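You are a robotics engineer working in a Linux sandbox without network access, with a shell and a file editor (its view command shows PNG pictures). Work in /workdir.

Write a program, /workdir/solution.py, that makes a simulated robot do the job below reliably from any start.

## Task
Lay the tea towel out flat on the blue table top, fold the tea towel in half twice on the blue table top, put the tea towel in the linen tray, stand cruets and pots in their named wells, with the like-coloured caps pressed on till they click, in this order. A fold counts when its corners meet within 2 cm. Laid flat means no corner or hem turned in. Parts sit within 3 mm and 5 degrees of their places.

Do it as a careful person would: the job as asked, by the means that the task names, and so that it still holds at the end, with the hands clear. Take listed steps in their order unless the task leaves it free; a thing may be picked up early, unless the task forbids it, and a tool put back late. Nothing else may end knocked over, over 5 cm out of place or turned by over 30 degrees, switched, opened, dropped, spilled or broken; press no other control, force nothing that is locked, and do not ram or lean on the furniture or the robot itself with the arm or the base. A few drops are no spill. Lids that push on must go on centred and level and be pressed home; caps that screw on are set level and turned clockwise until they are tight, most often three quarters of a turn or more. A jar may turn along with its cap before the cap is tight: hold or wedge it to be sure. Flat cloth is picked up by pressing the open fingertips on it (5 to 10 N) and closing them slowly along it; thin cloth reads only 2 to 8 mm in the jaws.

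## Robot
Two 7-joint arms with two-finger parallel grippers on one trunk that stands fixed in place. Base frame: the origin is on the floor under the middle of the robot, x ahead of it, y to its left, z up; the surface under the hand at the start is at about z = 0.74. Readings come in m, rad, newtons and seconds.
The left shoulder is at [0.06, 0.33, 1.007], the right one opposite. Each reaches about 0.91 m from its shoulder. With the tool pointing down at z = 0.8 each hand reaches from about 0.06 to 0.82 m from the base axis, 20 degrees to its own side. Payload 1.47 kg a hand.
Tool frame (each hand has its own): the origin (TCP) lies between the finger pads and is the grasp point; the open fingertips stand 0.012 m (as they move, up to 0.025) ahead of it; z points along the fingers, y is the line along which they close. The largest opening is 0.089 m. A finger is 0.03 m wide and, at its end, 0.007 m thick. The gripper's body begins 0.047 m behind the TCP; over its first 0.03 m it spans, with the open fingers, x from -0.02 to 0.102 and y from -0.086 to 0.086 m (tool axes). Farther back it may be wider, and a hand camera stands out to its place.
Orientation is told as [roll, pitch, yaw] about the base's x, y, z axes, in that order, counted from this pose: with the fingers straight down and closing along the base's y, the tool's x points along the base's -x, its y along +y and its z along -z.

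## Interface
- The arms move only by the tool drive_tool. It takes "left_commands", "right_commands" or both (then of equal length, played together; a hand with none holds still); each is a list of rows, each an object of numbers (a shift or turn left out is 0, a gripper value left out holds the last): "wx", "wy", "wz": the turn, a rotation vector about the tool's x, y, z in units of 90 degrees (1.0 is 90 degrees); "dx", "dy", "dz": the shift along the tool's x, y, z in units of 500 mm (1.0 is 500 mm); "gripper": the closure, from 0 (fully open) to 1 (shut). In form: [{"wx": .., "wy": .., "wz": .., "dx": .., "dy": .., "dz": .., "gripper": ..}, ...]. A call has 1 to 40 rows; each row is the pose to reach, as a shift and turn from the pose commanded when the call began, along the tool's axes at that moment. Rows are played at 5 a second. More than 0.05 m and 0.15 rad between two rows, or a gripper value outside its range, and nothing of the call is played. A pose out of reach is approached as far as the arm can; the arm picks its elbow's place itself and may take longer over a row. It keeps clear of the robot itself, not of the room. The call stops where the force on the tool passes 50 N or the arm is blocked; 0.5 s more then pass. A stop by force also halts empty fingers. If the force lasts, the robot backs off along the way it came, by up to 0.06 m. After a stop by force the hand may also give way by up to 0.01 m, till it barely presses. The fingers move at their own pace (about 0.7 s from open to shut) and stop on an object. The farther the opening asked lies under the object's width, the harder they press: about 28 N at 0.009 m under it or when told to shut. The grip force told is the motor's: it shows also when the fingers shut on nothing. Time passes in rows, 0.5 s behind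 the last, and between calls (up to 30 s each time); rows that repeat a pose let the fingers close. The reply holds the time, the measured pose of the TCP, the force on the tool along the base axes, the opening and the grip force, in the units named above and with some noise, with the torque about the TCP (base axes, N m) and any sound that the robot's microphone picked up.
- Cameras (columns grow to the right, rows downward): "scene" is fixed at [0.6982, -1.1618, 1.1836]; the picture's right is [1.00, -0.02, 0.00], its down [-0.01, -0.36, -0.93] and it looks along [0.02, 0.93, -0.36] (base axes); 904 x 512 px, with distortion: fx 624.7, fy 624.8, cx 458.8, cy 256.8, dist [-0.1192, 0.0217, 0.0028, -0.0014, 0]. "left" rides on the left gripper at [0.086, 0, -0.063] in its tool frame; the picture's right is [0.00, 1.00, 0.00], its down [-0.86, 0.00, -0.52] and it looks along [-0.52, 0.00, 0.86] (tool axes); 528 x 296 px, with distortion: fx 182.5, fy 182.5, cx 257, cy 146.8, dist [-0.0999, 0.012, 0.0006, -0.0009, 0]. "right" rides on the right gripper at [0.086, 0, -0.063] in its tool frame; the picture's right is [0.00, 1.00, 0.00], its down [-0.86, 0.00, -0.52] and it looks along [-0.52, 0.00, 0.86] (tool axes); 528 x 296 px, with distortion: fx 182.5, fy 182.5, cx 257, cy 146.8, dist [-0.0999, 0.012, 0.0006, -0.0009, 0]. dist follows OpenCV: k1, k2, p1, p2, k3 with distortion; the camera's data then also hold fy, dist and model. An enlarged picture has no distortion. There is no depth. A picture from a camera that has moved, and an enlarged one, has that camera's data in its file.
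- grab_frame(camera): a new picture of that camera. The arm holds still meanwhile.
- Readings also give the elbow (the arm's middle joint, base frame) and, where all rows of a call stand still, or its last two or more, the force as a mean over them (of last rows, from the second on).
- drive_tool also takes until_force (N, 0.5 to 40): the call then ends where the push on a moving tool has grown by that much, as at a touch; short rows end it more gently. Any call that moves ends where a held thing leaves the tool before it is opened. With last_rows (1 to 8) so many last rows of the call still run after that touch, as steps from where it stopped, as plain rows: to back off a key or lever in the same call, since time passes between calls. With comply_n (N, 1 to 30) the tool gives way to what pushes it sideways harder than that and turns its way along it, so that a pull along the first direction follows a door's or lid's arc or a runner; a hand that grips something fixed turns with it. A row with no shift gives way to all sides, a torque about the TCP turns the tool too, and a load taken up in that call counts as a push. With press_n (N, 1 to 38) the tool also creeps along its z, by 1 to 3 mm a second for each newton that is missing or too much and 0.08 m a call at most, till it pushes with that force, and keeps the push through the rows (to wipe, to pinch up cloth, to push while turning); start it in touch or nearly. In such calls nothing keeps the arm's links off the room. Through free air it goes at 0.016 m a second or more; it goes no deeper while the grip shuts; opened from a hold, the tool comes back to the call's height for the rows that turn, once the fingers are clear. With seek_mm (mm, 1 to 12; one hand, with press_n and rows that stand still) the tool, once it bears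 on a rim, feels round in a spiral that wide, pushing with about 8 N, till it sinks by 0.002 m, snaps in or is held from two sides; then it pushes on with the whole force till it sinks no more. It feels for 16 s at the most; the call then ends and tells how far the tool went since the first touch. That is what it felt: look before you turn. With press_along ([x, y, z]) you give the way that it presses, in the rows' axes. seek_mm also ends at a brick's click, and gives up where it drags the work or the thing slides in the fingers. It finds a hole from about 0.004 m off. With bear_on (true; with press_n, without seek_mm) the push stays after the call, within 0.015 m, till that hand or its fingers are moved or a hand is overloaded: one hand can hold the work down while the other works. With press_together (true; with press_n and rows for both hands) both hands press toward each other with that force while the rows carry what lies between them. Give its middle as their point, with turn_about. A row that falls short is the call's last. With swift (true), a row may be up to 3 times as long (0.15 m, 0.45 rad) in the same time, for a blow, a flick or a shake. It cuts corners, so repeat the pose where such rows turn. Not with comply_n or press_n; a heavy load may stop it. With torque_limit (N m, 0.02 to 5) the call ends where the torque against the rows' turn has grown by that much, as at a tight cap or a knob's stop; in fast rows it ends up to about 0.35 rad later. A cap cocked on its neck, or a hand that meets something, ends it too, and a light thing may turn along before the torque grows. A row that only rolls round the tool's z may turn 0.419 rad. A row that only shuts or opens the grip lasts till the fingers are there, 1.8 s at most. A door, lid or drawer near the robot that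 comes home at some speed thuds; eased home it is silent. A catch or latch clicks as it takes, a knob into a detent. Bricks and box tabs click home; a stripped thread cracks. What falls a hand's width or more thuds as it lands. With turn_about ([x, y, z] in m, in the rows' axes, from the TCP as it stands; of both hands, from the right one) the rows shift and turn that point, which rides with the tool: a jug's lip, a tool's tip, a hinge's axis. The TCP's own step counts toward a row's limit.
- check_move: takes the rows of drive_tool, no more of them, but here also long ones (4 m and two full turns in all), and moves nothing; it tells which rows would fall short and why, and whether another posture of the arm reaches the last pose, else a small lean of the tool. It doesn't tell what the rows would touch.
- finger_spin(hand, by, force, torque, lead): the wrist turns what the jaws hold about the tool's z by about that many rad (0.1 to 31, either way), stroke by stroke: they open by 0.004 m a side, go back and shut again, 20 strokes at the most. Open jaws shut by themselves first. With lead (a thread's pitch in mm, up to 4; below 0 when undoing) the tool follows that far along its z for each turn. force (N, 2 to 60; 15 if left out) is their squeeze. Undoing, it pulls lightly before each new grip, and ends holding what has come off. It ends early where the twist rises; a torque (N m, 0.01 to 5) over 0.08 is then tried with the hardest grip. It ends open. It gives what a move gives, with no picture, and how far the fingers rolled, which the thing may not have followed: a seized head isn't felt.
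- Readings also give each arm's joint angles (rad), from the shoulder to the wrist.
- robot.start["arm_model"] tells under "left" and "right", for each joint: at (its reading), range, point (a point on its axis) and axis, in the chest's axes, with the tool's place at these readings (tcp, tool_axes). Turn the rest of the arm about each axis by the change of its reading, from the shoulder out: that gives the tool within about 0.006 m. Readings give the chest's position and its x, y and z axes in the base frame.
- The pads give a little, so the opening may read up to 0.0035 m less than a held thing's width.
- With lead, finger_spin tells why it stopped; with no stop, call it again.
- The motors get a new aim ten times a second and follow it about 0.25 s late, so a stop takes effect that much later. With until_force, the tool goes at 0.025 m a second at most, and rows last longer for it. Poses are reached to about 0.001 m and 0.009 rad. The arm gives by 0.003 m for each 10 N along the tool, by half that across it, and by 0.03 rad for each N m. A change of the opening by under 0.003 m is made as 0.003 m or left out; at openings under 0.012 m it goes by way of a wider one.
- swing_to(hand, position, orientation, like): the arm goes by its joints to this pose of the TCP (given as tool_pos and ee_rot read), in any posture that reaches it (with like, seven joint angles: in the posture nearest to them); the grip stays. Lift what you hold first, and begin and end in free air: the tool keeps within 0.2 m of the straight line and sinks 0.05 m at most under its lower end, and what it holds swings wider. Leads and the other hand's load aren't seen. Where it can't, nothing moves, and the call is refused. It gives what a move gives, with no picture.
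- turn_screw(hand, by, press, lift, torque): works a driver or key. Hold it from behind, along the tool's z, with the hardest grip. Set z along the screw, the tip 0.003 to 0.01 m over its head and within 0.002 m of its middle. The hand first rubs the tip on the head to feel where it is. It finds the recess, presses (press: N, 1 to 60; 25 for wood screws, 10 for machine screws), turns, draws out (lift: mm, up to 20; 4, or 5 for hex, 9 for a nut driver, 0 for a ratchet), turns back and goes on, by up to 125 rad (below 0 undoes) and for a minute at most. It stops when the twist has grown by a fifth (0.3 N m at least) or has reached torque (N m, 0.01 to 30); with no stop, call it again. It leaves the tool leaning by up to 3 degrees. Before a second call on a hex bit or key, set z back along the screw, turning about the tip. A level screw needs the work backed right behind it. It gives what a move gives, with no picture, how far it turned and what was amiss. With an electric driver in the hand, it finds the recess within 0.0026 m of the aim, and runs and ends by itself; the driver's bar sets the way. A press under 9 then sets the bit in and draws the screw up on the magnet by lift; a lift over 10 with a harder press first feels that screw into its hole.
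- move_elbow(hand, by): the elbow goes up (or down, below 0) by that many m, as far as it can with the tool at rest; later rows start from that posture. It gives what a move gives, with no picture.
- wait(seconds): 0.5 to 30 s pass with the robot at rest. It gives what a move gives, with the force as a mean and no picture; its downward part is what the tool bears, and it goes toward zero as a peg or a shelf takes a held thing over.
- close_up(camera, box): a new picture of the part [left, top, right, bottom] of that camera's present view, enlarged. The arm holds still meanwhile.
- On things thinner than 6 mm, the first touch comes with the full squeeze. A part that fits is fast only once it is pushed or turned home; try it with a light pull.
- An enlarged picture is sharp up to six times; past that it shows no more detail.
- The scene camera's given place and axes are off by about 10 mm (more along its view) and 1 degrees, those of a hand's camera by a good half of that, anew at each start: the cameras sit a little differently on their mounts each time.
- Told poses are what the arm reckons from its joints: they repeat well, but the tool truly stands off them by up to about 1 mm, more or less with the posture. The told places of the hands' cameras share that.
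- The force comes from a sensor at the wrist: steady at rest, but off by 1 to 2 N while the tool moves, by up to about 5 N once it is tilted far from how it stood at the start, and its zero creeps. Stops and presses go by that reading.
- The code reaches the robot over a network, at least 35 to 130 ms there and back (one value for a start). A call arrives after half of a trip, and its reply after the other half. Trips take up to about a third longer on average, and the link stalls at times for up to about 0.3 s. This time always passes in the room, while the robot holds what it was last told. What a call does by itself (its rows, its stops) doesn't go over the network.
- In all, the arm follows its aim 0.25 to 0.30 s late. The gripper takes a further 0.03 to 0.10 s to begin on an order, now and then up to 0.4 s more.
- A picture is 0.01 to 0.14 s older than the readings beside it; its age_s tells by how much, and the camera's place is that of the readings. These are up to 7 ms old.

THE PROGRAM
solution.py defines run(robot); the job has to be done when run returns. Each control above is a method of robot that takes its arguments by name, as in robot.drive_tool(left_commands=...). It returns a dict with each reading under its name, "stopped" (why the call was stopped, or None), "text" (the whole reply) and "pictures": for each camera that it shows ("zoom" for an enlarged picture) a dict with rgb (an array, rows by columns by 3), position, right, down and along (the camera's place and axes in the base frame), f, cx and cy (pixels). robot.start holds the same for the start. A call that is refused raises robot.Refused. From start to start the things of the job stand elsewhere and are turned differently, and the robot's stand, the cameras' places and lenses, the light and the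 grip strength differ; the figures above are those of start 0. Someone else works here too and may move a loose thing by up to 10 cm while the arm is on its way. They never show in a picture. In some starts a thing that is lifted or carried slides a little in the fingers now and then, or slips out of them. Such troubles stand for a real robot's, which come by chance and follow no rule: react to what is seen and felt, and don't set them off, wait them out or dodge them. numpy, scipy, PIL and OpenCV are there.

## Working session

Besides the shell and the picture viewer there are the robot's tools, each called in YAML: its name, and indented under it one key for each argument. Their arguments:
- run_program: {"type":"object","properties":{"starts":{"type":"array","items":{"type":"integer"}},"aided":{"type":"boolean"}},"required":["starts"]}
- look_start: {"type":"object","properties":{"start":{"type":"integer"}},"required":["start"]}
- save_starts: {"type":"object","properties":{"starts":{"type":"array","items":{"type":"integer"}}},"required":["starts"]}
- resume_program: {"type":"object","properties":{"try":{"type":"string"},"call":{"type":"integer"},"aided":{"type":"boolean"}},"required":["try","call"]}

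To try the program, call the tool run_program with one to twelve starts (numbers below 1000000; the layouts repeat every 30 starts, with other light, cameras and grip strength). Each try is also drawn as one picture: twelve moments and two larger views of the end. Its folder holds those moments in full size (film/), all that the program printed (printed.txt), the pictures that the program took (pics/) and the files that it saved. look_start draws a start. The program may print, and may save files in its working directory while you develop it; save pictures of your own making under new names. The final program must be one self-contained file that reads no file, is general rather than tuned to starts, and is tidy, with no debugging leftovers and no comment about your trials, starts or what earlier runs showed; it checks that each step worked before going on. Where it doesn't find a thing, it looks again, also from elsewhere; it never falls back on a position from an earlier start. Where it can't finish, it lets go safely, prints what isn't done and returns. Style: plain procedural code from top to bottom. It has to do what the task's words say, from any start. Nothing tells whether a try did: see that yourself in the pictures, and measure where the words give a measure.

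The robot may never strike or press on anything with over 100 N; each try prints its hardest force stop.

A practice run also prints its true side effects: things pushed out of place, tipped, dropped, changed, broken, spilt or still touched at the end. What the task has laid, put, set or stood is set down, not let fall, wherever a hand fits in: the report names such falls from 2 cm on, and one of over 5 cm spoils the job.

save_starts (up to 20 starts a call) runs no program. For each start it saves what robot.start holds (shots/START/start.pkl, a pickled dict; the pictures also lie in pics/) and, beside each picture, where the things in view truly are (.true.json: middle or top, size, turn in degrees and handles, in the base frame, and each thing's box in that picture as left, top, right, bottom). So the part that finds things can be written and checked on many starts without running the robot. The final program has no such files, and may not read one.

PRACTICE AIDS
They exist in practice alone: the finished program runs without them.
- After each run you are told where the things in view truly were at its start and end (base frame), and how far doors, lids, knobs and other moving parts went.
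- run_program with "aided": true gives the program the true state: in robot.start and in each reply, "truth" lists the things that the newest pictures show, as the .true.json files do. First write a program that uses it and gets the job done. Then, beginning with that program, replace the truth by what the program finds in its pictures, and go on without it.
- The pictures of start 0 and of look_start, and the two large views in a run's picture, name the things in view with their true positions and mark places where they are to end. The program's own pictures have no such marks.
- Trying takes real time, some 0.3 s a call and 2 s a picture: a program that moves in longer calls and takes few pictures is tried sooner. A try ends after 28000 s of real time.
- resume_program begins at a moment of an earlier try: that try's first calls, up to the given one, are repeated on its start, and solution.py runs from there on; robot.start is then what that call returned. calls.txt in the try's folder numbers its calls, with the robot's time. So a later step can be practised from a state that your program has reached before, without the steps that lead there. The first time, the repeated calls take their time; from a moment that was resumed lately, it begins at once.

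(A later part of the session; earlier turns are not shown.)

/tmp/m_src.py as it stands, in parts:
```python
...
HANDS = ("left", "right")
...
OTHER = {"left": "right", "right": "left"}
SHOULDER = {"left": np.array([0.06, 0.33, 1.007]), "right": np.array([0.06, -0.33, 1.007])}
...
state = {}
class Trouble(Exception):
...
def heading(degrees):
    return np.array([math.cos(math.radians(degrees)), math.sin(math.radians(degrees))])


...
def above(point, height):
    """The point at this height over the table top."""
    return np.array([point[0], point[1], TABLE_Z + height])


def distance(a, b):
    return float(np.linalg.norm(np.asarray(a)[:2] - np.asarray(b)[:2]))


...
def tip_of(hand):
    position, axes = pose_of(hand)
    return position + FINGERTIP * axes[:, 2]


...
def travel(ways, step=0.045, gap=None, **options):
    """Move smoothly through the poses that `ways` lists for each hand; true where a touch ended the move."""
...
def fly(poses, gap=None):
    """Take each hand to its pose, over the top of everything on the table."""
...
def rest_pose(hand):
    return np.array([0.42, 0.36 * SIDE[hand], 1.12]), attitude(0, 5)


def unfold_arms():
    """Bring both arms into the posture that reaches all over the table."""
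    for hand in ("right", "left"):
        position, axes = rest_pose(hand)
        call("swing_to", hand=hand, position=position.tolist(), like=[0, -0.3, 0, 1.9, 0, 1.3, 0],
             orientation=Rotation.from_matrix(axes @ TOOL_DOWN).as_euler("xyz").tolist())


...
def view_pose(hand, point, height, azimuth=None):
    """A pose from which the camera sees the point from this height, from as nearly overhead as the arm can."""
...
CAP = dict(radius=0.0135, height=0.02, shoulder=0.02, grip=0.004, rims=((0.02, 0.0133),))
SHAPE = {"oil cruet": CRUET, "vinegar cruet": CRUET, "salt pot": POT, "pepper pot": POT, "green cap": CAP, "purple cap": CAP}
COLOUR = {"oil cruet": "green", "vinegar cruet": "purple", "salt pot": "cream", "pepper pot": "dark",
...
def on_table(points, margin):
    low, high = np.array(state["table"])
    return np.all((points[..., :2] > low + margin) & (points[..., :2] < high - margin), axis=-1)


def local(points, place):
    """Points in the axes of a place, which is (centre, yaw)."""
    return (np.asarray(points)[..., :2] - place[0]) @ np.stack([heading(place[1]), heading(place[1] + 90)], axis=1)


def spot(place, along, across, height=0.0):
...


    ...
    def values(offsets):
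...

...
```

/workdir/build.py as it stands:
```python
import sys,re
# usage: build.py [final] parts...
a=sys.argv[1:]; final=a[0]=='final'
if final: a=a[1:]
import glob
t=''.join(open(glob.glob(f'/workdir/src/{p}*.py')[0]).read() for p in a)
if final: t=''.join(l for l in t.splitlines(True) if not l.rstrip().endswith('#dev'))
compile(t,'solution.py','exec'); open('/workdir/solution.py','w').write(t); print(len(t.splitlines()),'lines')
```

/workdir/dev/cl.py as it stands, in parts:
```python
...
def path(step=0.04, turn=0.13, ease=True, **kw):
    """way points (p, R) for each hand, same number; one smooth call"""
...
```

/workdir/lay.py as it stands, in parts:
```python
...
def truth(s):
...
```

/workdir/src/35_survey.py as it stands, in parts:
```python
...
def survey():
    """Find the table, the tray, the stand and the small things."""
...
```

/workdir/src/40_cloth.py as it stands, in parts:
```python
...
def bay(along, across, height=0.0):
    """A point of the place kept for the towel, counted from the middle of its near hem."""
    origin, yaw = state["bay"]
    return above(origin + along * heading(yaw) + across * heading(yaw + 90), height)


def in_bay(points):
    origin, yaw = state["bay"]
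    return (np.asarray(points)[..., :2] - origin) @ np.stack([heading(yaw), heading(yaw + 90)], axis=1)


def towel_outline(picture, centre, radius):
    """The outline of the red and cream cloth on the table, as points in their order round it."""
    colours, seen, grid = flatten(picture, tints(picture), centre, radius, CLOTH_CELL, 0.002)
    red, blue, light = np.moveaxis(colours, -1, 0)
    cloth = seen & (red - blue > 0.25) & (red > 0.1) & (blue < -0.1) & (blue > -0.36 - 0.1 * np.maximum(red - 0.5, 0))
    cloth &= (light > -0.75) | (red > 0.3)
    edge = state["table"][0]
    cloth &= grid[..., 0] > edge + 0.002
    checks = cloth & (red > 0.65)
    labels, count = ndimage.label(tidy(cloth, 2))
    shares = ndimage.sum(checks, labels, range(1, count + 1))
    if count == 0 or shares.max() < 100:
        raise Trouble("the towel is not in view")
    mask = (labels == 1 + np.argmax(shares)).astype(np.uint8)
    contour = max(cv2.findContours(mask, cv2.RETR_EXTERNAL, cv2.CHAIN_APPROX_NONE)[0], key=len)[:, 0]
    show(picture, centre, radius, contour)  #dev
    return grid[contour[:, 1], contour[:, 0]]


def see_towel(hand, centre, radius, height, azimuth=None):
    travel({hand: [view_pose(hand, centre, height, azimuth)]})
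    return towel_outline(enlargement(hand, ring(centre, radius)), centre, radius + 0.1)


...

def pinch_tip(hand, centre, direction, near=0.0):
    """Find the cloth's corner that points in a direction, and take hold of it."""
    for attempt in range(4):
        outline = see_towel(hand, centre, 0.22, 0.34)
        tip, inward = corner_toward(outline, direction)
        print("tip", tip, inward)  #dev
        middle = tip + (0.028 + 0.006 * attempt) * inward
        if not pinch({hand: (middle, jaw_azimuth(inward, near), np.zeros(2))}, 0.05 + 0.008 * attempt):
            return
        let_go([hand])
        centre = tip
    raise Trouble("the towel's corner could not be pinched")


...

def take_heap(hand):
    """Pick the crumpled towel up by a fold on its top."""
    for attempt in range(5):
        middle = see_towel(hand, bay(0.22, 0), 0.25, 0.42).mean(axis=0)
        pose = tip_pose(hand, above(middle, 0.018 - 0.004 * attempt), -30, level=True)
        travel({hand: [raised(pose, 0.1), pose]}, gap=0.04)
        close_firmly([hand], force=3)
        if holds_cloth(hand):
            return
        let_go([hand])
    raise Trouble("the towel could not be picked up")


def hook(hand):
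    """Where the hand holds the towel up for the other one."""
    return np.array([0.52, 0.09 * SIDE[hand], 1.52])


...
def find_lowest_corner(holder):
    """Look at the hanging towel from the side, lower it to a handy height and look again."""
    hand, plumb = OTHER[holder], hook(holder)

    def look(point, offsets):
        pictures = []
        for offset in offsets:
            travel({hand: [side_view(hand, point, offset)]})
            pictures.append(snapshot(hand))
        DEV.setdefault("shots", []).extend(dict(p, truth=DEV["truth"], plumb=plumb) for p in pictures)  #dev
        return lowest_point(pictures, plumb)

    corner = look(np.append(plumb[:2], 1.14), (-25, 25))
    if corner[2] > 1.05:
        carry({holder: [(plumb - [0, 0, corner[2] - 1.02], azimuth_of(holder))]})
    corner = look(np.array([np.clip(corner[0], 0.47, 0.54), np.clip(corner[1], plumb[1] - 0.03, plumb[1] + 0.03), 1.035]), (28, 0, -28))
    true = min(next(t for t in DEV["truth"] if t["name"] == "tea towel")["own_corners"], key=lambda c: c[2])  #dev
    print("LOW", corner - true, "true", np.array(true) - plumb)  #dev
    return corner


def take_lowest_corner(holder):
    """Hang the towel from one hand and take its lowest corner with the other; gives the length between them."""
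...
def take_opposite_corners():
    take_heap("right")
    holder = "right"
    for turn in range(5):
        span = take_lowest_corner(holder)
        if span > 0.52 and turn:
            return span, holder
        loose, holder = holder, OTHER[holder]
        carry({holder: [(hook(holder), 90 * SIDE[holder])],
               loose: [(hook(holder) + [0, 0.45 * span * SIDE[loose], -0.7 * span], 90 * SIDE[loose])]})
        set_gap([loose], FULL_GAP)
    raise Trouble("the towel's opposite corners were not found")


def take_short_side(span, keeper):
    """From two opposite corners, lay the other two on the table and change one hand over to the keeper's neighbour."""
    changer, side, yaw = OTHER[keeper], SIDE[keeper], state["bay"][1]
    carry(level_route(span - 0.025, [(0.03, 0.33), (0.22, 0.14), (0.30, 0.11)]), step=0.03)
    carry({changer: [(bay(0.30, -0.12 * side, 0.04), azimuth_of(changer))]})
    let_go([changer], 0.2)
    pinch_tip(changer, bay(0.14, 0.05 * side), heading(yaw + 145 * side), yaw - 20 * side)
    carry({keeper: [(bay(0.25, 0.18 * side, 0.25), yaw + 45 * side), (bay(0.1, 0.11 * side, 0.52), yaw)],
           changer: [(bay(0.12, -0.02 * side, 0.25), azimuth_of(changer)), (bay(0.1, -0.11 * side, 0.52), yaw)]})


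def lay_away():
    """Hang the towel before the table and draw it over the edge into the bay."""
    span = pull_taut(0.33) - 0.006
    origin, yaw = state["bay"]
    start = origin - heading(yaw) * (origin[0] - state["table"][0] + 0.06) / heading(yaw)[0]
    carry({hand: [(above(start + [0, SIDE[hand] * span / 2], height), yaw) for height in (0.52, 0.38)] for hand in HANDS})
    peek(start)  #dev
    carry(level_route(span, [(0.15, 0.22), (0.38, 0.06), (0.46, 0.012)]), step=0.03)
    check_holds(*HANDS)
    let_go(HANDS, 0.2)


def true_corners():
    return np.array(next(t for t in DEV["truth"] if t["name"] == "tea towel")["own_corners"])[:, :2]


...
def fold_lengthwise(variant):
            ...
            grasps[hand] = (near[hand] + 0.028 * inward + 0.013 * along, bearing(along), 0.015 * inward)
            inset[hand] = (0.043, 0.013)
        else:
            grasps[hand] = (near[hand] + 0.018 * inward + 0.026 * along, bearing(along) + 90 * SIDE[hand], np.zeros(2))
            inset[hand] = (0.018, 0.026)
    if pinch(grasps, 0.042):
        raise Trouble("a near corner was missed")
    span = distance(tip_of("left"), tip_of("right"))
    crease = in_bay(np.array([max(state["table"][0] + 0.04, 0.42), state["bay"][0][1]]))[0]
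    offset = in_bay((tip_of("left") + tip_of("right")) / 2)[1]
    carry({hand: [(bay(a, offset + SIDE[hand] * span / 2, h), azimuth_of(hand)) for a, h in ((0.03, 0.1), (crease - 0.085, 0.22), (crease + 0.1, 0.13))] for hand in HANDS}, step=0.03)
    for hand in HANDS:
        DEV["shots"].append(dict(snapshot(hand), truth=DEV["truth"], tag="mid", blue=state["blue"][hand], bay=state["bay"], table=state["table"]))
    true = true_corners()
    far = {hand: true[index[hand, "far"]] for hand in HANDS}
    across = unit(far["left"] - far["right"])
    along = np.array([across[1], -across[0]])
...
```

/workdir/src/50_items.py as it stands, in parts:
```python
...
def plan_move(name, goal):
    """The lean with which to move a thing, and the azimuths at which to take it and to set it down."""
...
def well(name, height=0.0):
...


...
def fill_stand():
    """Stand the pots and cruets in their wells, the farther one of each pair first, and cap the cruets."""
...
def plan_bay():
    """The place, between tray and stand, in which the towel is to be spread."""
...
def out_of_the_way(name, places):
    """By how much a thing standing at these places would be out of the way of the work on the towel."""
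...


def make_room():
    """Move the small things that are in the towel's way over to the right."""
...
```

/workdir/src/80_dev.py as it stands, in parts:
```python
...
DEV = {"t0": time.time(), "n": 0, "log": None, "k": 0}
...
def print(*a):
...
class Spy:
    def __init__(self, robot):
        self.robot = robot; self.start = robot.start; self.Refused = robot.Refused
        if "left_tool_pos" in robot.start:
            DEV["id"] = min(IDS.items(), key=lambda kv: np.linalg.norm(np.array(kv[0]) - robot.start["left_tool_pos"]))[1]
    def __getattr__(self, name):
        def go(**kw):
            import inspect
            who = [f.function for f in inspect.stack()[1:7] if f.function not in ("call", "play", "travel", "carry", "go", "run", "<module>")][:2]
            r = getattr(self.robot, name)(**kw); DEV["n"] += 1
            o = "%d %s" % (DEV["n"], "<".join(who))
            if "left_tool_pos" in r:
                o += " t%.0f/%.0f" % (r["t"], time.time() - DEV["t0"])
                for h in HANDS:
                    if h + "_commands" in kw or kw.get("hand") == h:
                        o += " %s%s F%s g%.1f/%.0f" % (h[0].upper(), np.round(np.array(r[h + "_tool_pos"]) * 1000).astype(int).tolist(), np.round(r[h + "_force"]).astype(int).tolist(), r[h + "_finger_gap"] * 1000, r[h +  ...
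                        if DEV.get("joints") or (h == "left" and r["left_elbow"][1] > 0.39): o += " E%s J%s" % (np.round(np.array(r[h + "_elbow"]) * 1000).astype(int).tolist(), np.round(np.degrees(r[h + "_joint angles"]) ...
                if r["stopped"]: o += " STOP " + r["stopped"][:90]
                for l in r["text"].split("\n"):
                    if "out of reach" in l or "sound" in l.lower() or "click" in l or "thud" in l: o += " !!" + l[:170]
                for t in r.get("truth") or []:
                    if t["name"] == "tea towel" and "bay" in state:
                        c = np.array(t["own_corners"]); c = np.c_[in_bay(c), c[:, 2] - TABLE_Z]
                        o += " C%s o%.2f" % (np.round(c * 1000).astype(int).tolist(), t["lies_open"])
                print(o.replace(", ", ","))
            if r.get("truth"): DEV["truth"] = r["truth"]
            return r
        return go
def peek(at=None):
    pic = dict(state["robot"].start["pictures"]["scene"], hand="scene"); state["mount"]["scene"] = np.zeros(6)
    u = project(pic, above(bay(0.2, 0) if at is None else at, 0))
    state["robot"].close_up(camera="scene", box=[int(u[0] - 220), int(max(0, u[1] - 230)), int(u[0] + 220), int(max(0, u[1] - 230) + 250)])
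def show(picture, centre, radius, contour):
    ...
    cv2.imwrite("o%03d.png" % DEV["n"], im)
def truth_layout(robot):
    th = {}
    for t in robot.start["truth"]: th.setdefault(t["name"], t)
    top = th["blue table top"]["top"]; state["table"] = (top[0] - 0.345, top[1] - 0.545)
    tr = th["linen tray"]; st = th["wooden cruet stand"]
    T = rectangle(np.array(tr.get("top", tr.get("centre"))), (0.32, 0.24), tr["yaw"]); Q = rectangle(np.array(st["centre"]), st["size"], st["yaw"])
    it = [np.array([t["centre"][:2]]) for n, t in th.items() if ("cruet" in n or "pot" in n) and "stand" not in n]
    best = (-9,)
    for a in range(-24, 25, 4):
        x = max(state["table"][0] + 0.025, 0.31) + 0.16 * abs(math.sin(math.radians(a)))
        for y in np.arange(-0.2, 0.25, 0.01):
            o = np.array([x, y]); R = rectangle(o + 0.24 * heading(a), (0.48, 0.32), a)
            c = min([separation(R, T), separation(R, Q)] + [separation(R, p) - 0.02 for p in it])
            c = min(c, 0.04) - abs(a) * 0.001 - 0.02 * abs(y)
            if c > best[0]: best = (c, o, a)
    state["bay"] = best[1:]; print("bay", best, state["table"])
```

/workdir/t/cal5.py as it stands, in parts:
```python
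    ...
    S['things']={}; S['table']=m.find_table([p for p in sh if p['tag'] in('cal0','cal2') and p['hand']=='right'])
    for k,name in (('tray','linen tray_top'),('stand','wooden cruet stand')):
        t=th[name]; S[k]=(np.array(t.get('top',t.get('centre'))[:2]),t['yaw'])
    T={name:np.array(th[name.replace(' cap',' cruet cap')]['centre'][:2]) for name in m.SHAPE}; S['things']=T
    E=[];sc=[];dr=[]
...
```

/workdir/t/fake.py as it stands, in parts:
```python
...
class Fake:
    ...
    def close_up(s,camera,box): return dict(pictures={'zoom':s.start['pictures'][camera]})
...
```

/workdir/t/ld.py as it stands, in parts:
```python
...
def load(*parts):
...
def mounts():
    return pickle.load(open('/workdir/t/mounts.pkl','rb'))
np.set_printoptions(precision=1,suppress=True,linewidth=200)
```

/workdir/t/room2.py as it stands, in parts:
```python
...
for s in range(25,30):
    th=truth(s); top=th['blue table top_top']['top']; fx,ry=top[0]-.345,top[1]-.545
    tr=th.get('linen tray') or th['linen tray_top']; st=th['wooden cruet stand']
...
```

View /workdir/v.png

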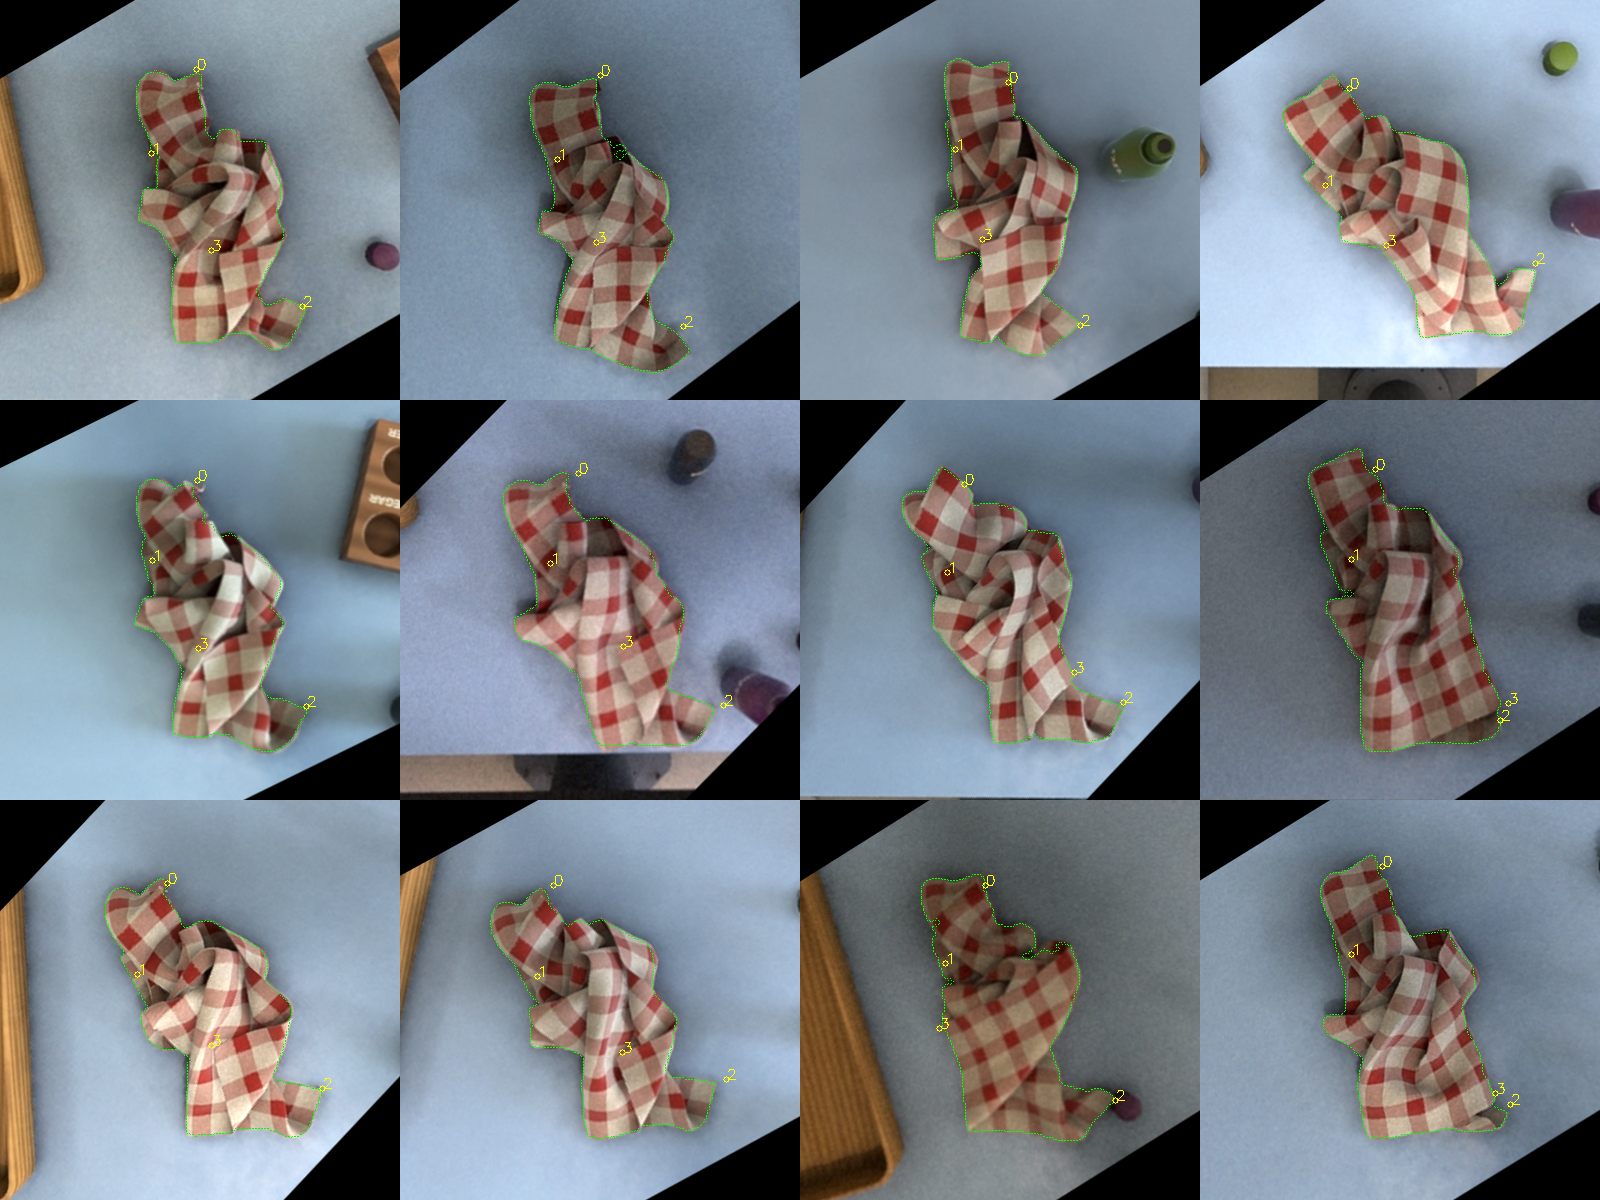

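```bash
cd /workdir && python3 - <<'E'
p='src/40_cloth.py'; t=open(p).read()
exp=t[t.index('def true_corners'):]
t=t[:t.index('def true_corners')]
t=t.replace('''    edge = state["table"][0]
    cloth &= grid[..., 0] > edge + 0.002
''','''    cloth &= on_table(grid, 0.002)
''')
t=t.replace('''def in_bay(points):
    origin, yaw = state["bay"]
    return (np.asarray(points)[..., :2] - origin) @ np.stack([heading(yaw), heading(yaw + 90)], axis=1)
''','''def in_bay(points):
    return local(points, state["bay"])
''').replace('''    origin, yaw = state["bay"]
    return above(origin + along * heading(yaw) + across * heading(yaw + 90), height)
''','''    return spot(state["bay"], along, across, height)
''')
t=t.replace('state["table"][0] + 0.06','state["table"][0][0] + 0.06')
t=t[:t.index('def take_heap')]+t[t.index('def hook'):]
t=t.replace('''    travel({hand: [view_pose(hand, centre, height, azimuth)]})''','''    fly({hand: view_pose(hand, centre, height, azimuth)})''')
t=t.replace('''def pinch_tip(hand, centre, direction, near=0.0):''','''def pinch_tip(hand, centre, direction, near=0.0, size=(0.05, 0.028)):''')
t=t.replace('''tip + (0.028 + 0.006 * attempt) * inward''','''tip + (size[1] + 0.006 * attempt) * inward''').replace("0.05 + 0.008 * attempt","size[0] + 0.008 * attempt")
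t=t.replace('''    take_heap("right")
    holder = "right"
    for turn in range(5):
        span = take_lowest_corner(holder)
        if span > 0.52 and turn:
            return span, holder
        loose, holder = holder, OTHER[holder]
''','''    pinch_tip("right", state["heap"].mean(axis=0), heading(-115))
    holder = "right"
    for turn in range(4):
        span = take_lowest_corner(holder)
        loose, holder = holder, OTHER[holder]
        if span > 0.51:
            return span, holder
''')
t=t.replace("heading(yaw + 145 * side), yaw - 20 * side)",'heading(yaw + 145 * side), yaw - 20 * side, DEV["size"])')
open(p,'w').write(t)
open('src/85_fold.py','w').write(exp.replace('state["table"][0] + 0.04','state["table"][0][0] + 0.04')+'\n')
p='src/80_dev.py'; t=open(p).read()
t=t[:t.index('def truth_layout')]
t=t.replace('''    state["robot"].close_up(camera="scene", box=[int(u[0] - 220), int(max(0, u[1] - 230)), int(u[0] + 220), int(max(0, u[1] - 230) + 250)])''',
'''    x, y = int(np.clip(u[0] - w, 0, 903 - 2 * w)), int(np.clip(u[1] - w * 0.9, 0, 511 - w * 1.13))
    state["robot"].close_up(camera="scene", box=[x, y, x + 2 * w, int(y + w * 1.13)])''').replace("def peek(at=None):","def peek(at=None, w=200):")
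t=t.replace('''            if r.get("truth"): DEV["truth"] = r["truth"]
''','''            if r.get("truth"):
                DEV["all"].update({t["name"] + "_top" * ("top" in t): t for t in r["truth"]}); DEV["truth"] = list(DEV["all"].values())
''').replace('''        if "left_tool_pos" in robot.start:
''','''        DEV["all"] = {t["name"] + "_top" * ("top" in t): t for t in robot.start.get("truth", [])}; DEV["truth"] = list(DEV["all"].values())
        if "left_tool_pos" in robot.start:
''').replace('''if t["name"] == "tea towel" and "bay" in state:''','''if t["name"] == "tea towel" and "bay" in state and DEV.get("cloth"):''')
t+='''def miss(name, place):
    t = DEV["all"].get(name.replace(" cap", " cruet cap"))
    return None if t is None else np.round((place[:2] - np.array(t["centre"][:2])) * 1000, 1)
def report(tag):
    print("TRUTH", tag, {n[:6]: (t["centre"], t.get("tilt")) for n, t in DEV["all"].items() if "cruet" in n or "pot" in n})
'''
open(p,'w').write(t)
E
cat > src/90_exp.py <<'E'
def run(robot):
    state.update(robot=Spy(robot), reading=robot.start, mount={hand: np.zeros(6) for hand in HANDS}, things={}, heap=[], wells=None)
    try:
        unfold_arms()
        survey()
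        print("SURVEY", {n[:3]: miss(n, p).tolist() for n, p in state["things"].items()}, miss("linen tray", state["tray"][0]), miss("wooden cruet stand", state["stand"][0]), state["table"][0], DEV["all"]["blue table top_top"]["top"])
        plan_bay()
        print("BAY", state["bay"])
        fly({"left": rest_pose("left")})
        state["heap"] = see_towel("right", bay(0.2, 0), 0.3, 0.45)[::4]
        make_room()
        fill_stand()
        report("end")
    except (Trouble, robot.Refused) as trouble:
        print("TROUBLE", trouble)
        peek(tip_of("right"), 120)
        report("trouble")
    pickle.dump(DEV.get("shots"), open("shots.pkl", "wb"))
E
python3 build.py 10 20 30 35 40 50 80 85 90
cat > t/plan1.py <<'E'
import sys; sys.path.insert(0,'/workdir/t')
from ld import *
import time
m=load(10,20,30,35,40,50); S=m.state; m.print=lambda *a:out.append('%s:%d/%d/%d'%(a[1][:3],a[2],a[3],a[5]))
for s in range(30):
    th=truth(s); out=[]; t0=time.time()
    top=np.array(th['blue table top_top']['top'][:2]); S['table']=(top-[.345,.545],top+[.345,.545])
    for k,name in (('tray','linen tray_top'),('stand','wooden cruet stand')):
        t=th[name]; S[k]=(np.array(t.get('top',t.get('centre'))[:2]),t['yaw'])
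    S['things']={name:np.array(th[name.replace(' cap',' cruet cap')]['centre'][:2]) for name in m.SHAPE}
    c=np.array(th['tea towel']['corners'])[:,:2]; S['heap']=np.concatenate([np.linspace(a,b,30) for a,b in zip(c,np.roll(c,-1,0))])
    m.plan_bay()
    def mv(name,place):
        m.plan_move(name,m.above(place,0)); S['things'][name]=place; out[-1]+='(%d)'%(m.out_of_the_way(name,place[None])[0]*1000)
    m.move_on_table=mv
    try:
        m.make_room(); S['heap']=[]; out.append('|')
        S['wells']={'oil cruet':(-.033,.04),'vinegar cruet':(.033,.04),'salt pot':(-.033,-.03),'pepper pot':(.033,-.03)}
        for pair in (("salt pot", "pepper pot"), ("oil cruet", "vinegar cruet")):
            for name in sorted(pair, key=lambda name: -m.distance(m.well(name), m.SHOULDER["right"])):
                m.plan_move(name,m.well(name,.004)); S['things'][name]=m.well(name)[:2]
        for c,name in m.CAP_FOR.items():
            g=m.well(c,.091); k=S['things'].pop(c); m.plan_move(name,g); S['things'][c]=k; S['things'][name]=g[:2]
    except m.Trouble as e: out.append(str(e))
    print(s,np.round(S['bay'][0]*100),S['bay'][1],' '.join(out),'%.0fs'%(time.time()-t0))
E
python3 t/plan1.py
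```

```text
1381 lines
0 [42. -4.] 4 pur:0/10/10(2) | pep:0/10/10 sal:10/10/10 vin:10/10/10 oil:10/10/10 gre:10/10/10 pur:10/10/10 1s
1 [41.  9.] 0 | sal:20/10/10 pep:20/10/10 oil:10/10/10 vin:10/10/10 gre:10/10/10 pur:10/10/10 1s
2 [36.  0.] 0 oil:0/10/10(5) | sal:20/10/10 pep:10/10/10 oil:10/10/10 vin:0/10/10 gre:10/10/10 pur:0/10/10 1s
3 [41. -2.] 0 oil:0/10/10(5) vin:0/10/10(5) gre:0/10/10(4) | pep:20/10/10 sal:10/10/10 vin:40/10/10 oil:40/10/10 gre:30/10/10 pur:40/10/10 1s
4 [36.  0.] 0 | pep:0/10/10 sal:0/10/10 vin:0/10/10 oil:0/10/10 gre:0/10/10 pur:0/10/10 1s
5 [31. -5.] 0 vin:0/10/10(75) pep:0/10/10(20) gre:0/10/10(5) pur:0/10/9(5) | sal:0/10/10 pep:0/10/10 oil:0/10/10 vin:0/10/10 gre:0/10/10 pur:0/10/10 1s
6 [31.  6.] 0 oil:0/10/10(5) vin:0/10/10(105) | pep:20/10/10 sal:0/10/10 vin:20/10/10 oil:0/10/10 gre:10/9/10 pur:20/10/10 0s
7 [46.  0.] 0 vin:0/10/10(5) pep:0/10/10(0) pur:10/10/10(5) | sal:0/10/10 pep:0/10/10 oil:20/10/10 vin:20/10/10 gre:20/10/10 pur:20/10/10 1s
8 [31. 10.] 0 vin:0/10/10(5) oil:0/10/10(5) sal:0/10/10(0) | pep:20/9/10 sal:20/10/10 vin:10/10/10 oil:10/10/10 gre:10/10/10 pur:10/10/10 1s
9 [ 41. -10.] 0 oil:0/10/10(5) pep:0/10/10(0) gre:0/10/10(4) | sal:30/10/10 pep:10/10/10 oil:30/10/10 vin:10/10/10 gre:30/10/10 pur:10/10/10 1s
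10 [41. -6.] 0 vin:0/10/10(5) oil:0/10/10(65) pur:0/10/10(5) | sal:20/10/10 pep:20/10/10 oil:40/9/10 vin:30/10/10 gre:40/10/10 pur:30/10/10 1s
11 [41. -1.] 0 vin:0/10/10(175) pep:10/10/10(0) | pep:10/10/10 sal:0/10/10 vin:0/10/10 oil:0/10/10 gre:0/10/10 pur:0/10/10 0s
12 [ 36. -17.] 0 vin:0/10/10(5) pep:0/10/10(9) pur:0/10/10(4) gre:0/10/10(4) | pep:20/10/10 sal:20/10/10 vin:40/10/10 oil:50/10/10 gre:40/10/10 pur:40/10/10 1s
13 [41.  1.] 0 vin:0/10/10(5) pep:0/10/10(0) | sal:20/10/10 pep:0/10/10 oil:10/10/10 vin:10/10/10 gre:20/10/10 pur:10/10/10 1s
14 [36.  4.] 0 vin:20/10/10(125) pep:0/10/10(30) | sal:0/10/10 pep:0/10/10 oil:0/10/10 vin:20/10/9 gre:10/10/10 pur:0/10/10 0s
15 [ 36. -14.] 0 vin:0/10/10(5) sal:0/10/10(0) pep:0/10/10(0) gre:0/10/10(4) | pep:0/10/10 sal:0/10/10 vin:10/10/10 oil:0/10/10 gre:10/10/10 pur:20/10/10 1s
16 [36. -6.] 0 oil:0/10/10(5) pep:0/10/10(0) pur:0/10/10(4) gre:0/10/10(4) | sal:30/9/10 pep:10/10/10 oil:40/10/10 vin:20/10/10 gre:40/10/10 pur:30/9/10 1s
17 [41. -8.] 0 oil:0/10/10(5) vin:0/10/10(55) pur:0/10/10(4) | sal:40/10/10 pep:20/10/10 oil:50/10/10 vin:30/10/10 gre:50/10/10 pur:30/10/10 1s
18 [ 31. -13.] 0 vin:0/10/10(25) pep:0/10/10(0) pur:0/10/10(4) gre:10/10/10(4) | sal:0/10/10 pep:0/10/10 oil:0/10/10 vin:0/10/10 gre:0/10/10 pur:0/10/10 1s
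19 [ 31. -12.] 0 vin:0/10/10(25) oil:0/10/10(5) sal:0/10/10(0) pur:0/10/10(4) | pep:0/10/10 sal:0/10/10 vin:10/10/10 oil:0/10/10 gre:0/10/10 pur:10/10/10 1s
20 [31. -3.] 0 vin:0/10/10(5) pep:0/10/10(0) pur:0/10/10(5) | sal:10/10/10 pep:0/10/10 oil:0/10/10 vin:0/10/10 gre:20/9/10 pur:0/10/10 1s
21 [31.  8.] 0 vin:0/10/10(5) gre:0/10/10(5) | sal:0/10/10 pep:0/10/10 oil:10/10/10 vin:0/10/10 gre:10/10/10 pur:0/10/10 1s
22 [36.  4.] 0 vin:0/10/10(5) sal:0/10/10(0) pep:0/10/10(0) | pep:0/10/10 sal:0/10/10 vin:10/10/10 oil:10/10/10 gre:10/10/10 pur:20/10/10 1s
23 [36. -4.] 0 oil:0/10/10(5) vin:0/10/10(45) pep:0/10/10(0) gre:10/10/10(5) | sal:10/10/10 pep:10/10/10 oil:30/10/10 vin:30/9/10 gre:30/10/10 pur:30/10/10 1sTraceback (most recent call last):
  File "/workdir/t/plan1.py", line 7, in <module>
    top=np.array(th['blue table top_top']['top'][:2]); S['table']=(top-[.345,.545],top+[.345,.545])
                 ~~^^^^^^^^^^^^^^^^^^^^^^
KeyError: 'blue table top_top'
```

run_program:
  starts: [0,5,10,12,17,26]
  aided: true

```text
start 0: the program ran to its end; ended at 38 s after 33 calls; force stops 0; side effects: none; picture: runs/018_start0/film.png
truly, at the start (base frame, m): tea towel middle [0.587, -0.026, 0.761], its own corners [[0.717, -0.022, 0.742], [0.633, 0.023, 0.741], [0.48, -0.128, 0.743], [0.536, -0.037, 0.765]], 20% lying open; blue table top top [0.73, -0.05, 0.74], turned 90.0 degrees; linen tray top [0.635, 0.284, 0.745], turned -169.0 degrees; wooden cruet stand middle [0.7, -0.28, 0.752], turned -64.0 degrees; oil cruet middle [0.447, -0.491, 0.791], turned -36.0 degrees; vinegar cruet middle [0.532, -0.456, 0.791], turned 26.0 degrees; salt pot middle [0.447, -0.415, 0.77], turned 53.0 degrees; pepper pot middle [0.502, -0.56, 0.77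], turned 71.0 degrees; green cruet cap middle [0.485, -0.32, 0.75], turned 74.0 degrees; purple cruet cap middle [0.532, -0.201, 0.75], turned -57.0 degrees; linen tray middle [0.635, 0.284, 0.765], turned -169.0 degrees; red thumb nut middle [0.52, -0.69, 0.748], turned 90.0 degrees; red thumb nut middle [0.61, -0.69, 0.748], turned 90.0 degrees
truly, at the end (base frame, m): tea towel middle [0.587, -0.026, 0.761], its own corners [[0.717, -0.022, 0.742], [0.633, 0.023, 0.741], [0.48, -0.128, 0.743], [0.536, -0.037, 0.765]], 20% lying open; blue table top top [0.73, -0.05, 0.74], turned 90.0 degrees; linen tray top [0.635, 0.284, 0.745], turned -169.0 degrees; wooden cruet stand middle [0.7, -0.28, 0.752], turned -64.0 degrees; oil cruet middle [0.447, -0.491, 0.791], turned -36.0 degrees; vinegar cruet middle [0.532, -0.456, 0.791], turned 26.0 degrees; salt pot middle [0.447, -0.415, 0.77], turned 53.0 degrees; pepper pot middle [0.502, -0.56, 0.77], turned 71.0 degrees; green cruet cap middle [0.485, -0.32, 0.75], turned 74.0 degrees; purple cruet cap middle [0.532, -0.201, 0.75], turned -57.0 degrees

start 5: the program ran to its end; ended at 59 s after 48 calls; force stops 0; side effects: none; picture: runs/018_start5/film.png
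truly, at the start (base frame, m): tea towel middle [0.383, -0.003, 0.76], its own corners [[0.509, 0.019, 0.742], [0.419, 0.047, 0.741], [0.277, -0.126, 0.745], [0.336, -0.026, 0.758]], 20% lying open; blue table top top [0.58, 0.05, 0.74], turned 90.0 degrees; linen tray top [0.564, 0.334, 0.745], turned -156.0 degrees; wooden cruet stand middle [0.679, -0.36, 0.752], turned 118.0 degrees; oil cruet middle [0.326, -0.401, 0.791], turned 71.0 degrees; vinegar cruet middle [0.297, -0.152, 0.791], turned 153.0 degrees; salt pot middle [0.468, -0.351, 0.77], turned -114.0 degrees; pepper pot middle [0.517, -0.095, 0.77], turned -41.0 degrees; green cruet cap middle [0.491, -0.227, 0.75], turned 52.0 degrees; purple cruet cap middle [0.343, -0.222, 0.75], turned 53.0 degrees; linen tray middle [0.564, 0.334, 0.765], turned -156.0 degrees
truly, at the end (base frame, m): tea towel middle [0.383, -0.003, 0.76], its own corners [[0.509, 0.019, 0.742], [0.419, 0.047, 0.741], [0.277, -0.126, 0.745], [0.336, -0.026, 0.758]], 20% lying open; blue table top top [0.58, 0.05, 0.74], turned 90.0 degrees; linen tray top [0.564, 0.334, 0.745], turned -156.0 degrees; wooden cruet stand middle [0.679, -0.36, 0.752], turned 118.0 degrees; oil cruet middle [0.326, -0.401, 0.791], turned 71.0 degrees; vinegar cruet middle [0.312, -0.233, 0.761], turned -158.0 degrees; salt pot middle [0.468, -0.351, 0.77], turned -114.0 degrees; pepper pot middle [0.517, -0.095, 0.77], turned -41.0 degrees; green cruet cap middle [0.491, -0.227, 0.75], turned 52.0 degrees; purple cruet cap middle [0.386, -0.24, 0.75], turned 84.0 degrees; red thumb nut middle [0.37, -0.59, 0.748], turned 90.0 degrees; red thumb nut middle [0.46, -0.59, 0.748], turned 90.0 degrees; linen tray middle [0.564, 0.334, 0.765],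 turned -156.0 degrees; silver trough middle [0.35, -0.653, 0.748], turned -90.0 degrees

start 10: the program ran to its end; ended at 98 s after 70 calls; force stops 0; side effects: none; picture: runs/018_start10/film.png
truly, at the start (base frame, m): tea towel middle [0.663, 0.05, 0.76], its own corners [[0.777, 0.065, 0.741], [0.7, 0.105, 0.741], [0.562, -0.065, 0.749], [0.634, 0.111, 0.748]], 20% lying open; blue table top top [0.73, 0.05, 0.74], turned 90.0 degrees; linen tray top [0.612, 0.305, 0.745], turned -162.0 degrees; wooden cruet stand middle [0.822, -0.363, 0.752], turned -133.0 degrees; oil cruet middle [0.437, -0.225, 0.791], turned -32.0 degrees; vinegar cruet middle [0.591, -0.312, 0.791], turned -79.0 degrees; salt pot middle [0.486, -0.421, 0.77], turned 101.0 degrees; pepper pot middle [0.397, -0.394, 0.77], turned -129.0 degrees; green cruet cap middle [0.491, -0.36, 0.75], turned 139.0 degrees; purple cruet cap middle [0.553, -0.076, 0.75], turned -76.0 degrees; linen tray middle [0.612, 0.305, 0.765], turned -162.0 degrees; red thumb nut middle [0.52, -0.59, 0.748], turned 90.0 degrees
truly, at the end (base frame, m): tea towel middle [0.663, 0.05, 0.76], its own corners [[0.777, 0.065, 0.741], [0.7, 0.105, 0.741], [0.561, -0.066, 0.747], [0.634, 0.111, 0.748]], 20% lying open; blue table top top [0.73, 0.05, 0.74], turned 90.0 degrees; linen tray top [0.612, 0.305, 0.745], turned -162.0 degrees; wooden cruet stand middle [0.822, -0.363, 0.752], turned -133.0 degrees; oil cruet middle [0.668, -0.446, 0.791], turned -63.0 degrees; vinegar cruet middle [0.588, -0.385, 0.791], turned -80.0 degrees; salt pot middle [0.486, -0.421, 0.77], turned 101.0 degrees; pepper pot middle [0.397, -0.394, 0.77], turned -129.0 degrees; green cruet cap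 middle [0.491, -0.36, 0.75], turned 139.0 degrees; purple cruet cap middle [0.585, -0.077, 0.75], turned 30.0 degrees; red thumb nut middle [0.52, -0.59, 0.748], turned 90.0 degrees; red thumb nut middle [0.61, -0.59, 0.748], turned 90.0 degrees; linen tray middle [0.612, 0.305, 0.765], turned -162.0 degrees

start 12: the program ran to its end; ended at 35 s after 33 calls; force stops 0; side effects: none; picture: runs/018_start12/film.png
truly, at the start (base frame, m): tea towel middle [0.556, -0.058, 0.759], its own corners [[0.676, -0.079, 0.741], [0.598, -0.031, 0.741], [0.411, -0.123, 0.741], [0.451, -0.112, 0.741]], 19% lying open; blue table top top [0.68, -0.05, 0.74], turned 90.0 degrees; linen tray top [0.623, 0.226, 0.745], turned -155.0 degrees; wooden cruet stand middle [0.82, -0.466, 0.752], turned -88.0 degrees; oil cruet middle [0.548, -0.543, 0.791], turned 26.0 degrees; vinegar cruet middle [0.568, -0.238, 0.791], turned 173.0 degrees; salt pot middle [0.417, -0.557, 0.77], turned -13.0 degrees; pepper pot middle [0.376, -0.345, 0.77], turned -36.0 degrees; green cruet cap middle [0.637, -0.319, 0.75], turned 86.0 degrees; purple cruet cap middle [0.435, -0.344, 0.75], turned 64.0 degrees; linen tray middle [0.623, 0.226, 0.765], turned -155.0 degrees
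truly, at the end (base frame, m): tea towel middle [0.556, -0.058, 0.759], its own corners [[0.676, -0.079, 0.741], [0.598, -0.031, 0.741], [0.411, -0.123, 0.741], [0.451, -0.112, 0.741]], 19% lying open; blue table top top [0.68, -0.05, 0.74], turned 90.0 degrees; linen tray top [0.623, 0.226, 0.745], turned -155.0 degrees; wooden cruet stand middle [0.82, -0.466, 0.752], turned -88.0 degrees; oil cruet middle [0.548, -0.543, 0.791], turned 26.0 degrees; vinegar cruet middle [0.568, -0.238, 0.791], turned 173.0 degrees; salt pot middle [0.417, -0.557, 0.77], turned -13.0 degrees; pepper pot middle [0.376, -0.345, 0.77], turned -36.0 degrees; green cruet cap middle [0.637, -0.319, 0.75], turned 86.0 degrees; purple cruet cap middle [0.435, -0.344, 0.75], turned 64.0 degrees

start 17: the program ran to its end; ended at 44 s after 39 calls; force stops 0; side effects: none; picture: runs/018_start17/film.png
truly, at the start (base frame, m): tea towel middle [0.548, -0.056, 0.76], its own corners [[0.67, -0.038, 0.741], [0.579, -0.011, 0.741], [0.434, -0.143, 0.761], [0.506, -0.021, 0.784]], 21% lying open; blue table top top [0.73, -0.05, 0.74], turned 90.0 degrees; linen tray top [0.632, 0.266, 0.745], turned -178.0 degrees; wooden cruet stand middle [0.85, -0.378, 0.752], turned -165.0 degrees; oil cruet middle [0.67, -0.311, 0.791], turned 57.0 degrees; vinegar cruet middle [0.588, -0.254, 0.791], turned -55.0 degrees; salt pot middle [0.545, -0.418, 0.77], turned -154.0 degrees; pepper pot middle [0.472, -0.359, 0.77], turned -89.0 degrees; green cruet cap middle [0.654, -0.535, 0.75], turned 45.0 degrees; purple cruet cap middle [0.449, -0.203, 0.75], turned -96.0 degrees
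truly, at the end (base frame, m): tea towel middle [0.548, -0.056, 0.76], its own corners [[0.67, -0.038, 0.741], [0.579, -0.011, 0.741], [0.434, -0.143, 0.761], [0.506, -0.021, 0.784]], 21% lying open; blue table top top [0.73, -0.05, 0.74], turned 90.0 degrees; linen tray top [0.632, 0.266, 0.745], turned -178.0 degrees; wooden cruet stand middle [0.85, -0.378, 0.752], turned -165.0 degrees; oil cruet middle [0.67, -0.311, 0.791], turned 57.0 degrees; vinegar cruet middle [0.588, -0.254, 0.791], turned -55.0 degrees; salt pot middle [0.545, -0.418, 0.77], turned -154.0 degrees; pepper pot middle [0.472, -0.359, 0.77], turned -89.0 degrees; green cruet cap middle [0.654, -0.535, 0.75], turned 45.0 degrees; purple cruet cap middle [0.449, -0.203, 0.75], turned -96.0 degrees; linen tray middle [0.632, 0.266, 0.765], turned -178.0 degrees

start 26: the program ran to its end; ended at 77 s after 59 calls; force stops 0; side effects: none; picture: runs/018_start26/film.png
truly, at the start (base frame, m): tea towel middle [0.519, -0.026, 0.761], its own corners [[0.641, 0.004, 0.741], [0.551, 0.04, 0.741], [0.452, -0.136, 0.747], [0.424, -0.086, 0.771]], 22% lying open; blue table top top [0.63, 0.05, 0.74], turned 90.0 degrees; linen tray top [0.535, 0.305, 0.745], turned 165.0 degrees; wooden cruet stand middle [0.534, -0.344, 0.752], turned -2.0 degrees; oil cruet middle [0.499, -0.14, 0.791], turned 92.0 degrees; vinegar cruet middle [0.421, -0.274, 0.791], turned 26.0 degrees; salt pot middle [0.378, -0.358, 0.77], turned 165.0 degrees; pepper pot middle [0.375, -0.207, 0.77], turned 173.0 degrees; green cruet cap middle [0.337, -0.454, 0.75], turned 142.0 degrees; purple cruet cap middle [0.321, -0.371, 0.75], turned -49.0 degrees; linen tray middle [0.535, 0.305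, 0.765], turned 165.0 degrees
truly, at the end (base frame, m): tea towel middle [0.519, -0.026, 0.761], its own corners [[0.641, 0.004, 0.741], [0.551, 0.04, 0.741], [0.452, -0.136, 0.748], [0.424, -0.086, 0.771]], 22% lying open; blue table top top [0.63, 0.05, 0.74], turned 90.0 degrees; linen tray top [0.535, 0.305, 0.745], turned 165.0 degrees; wooden cruet stand middle [0.534, -0.344, 0.752], turned -2.0 degrees; oil cruet middle [0.506, -0.19, 0.761], turned 21.0 degrees; vinegar cruet middle [0.416, -0.449, 0.791], turned -3.0 degrees; salt pot middle [0.378, -0.358, 0.77], turned 165.0 degrees; pepper pot middle [0.375, -0.207, 0.77], turned 173.0 degrees; green cruet cap middle [0.337, -0.454, 0.75], turned 142.0 degrees; purple cruet cap middle [0.321, -0.371, 0.75], turned -49.0 degrees; linen tray middle [0.535, 0.305, 0.765], turned 165.0 degrees; red thumb nut middle [0.51, -0.59, 0.748], turned 90.0 degrees; red thumb nut middle [0.42, -0.59, 0.748], turned 90.0 degrees
```

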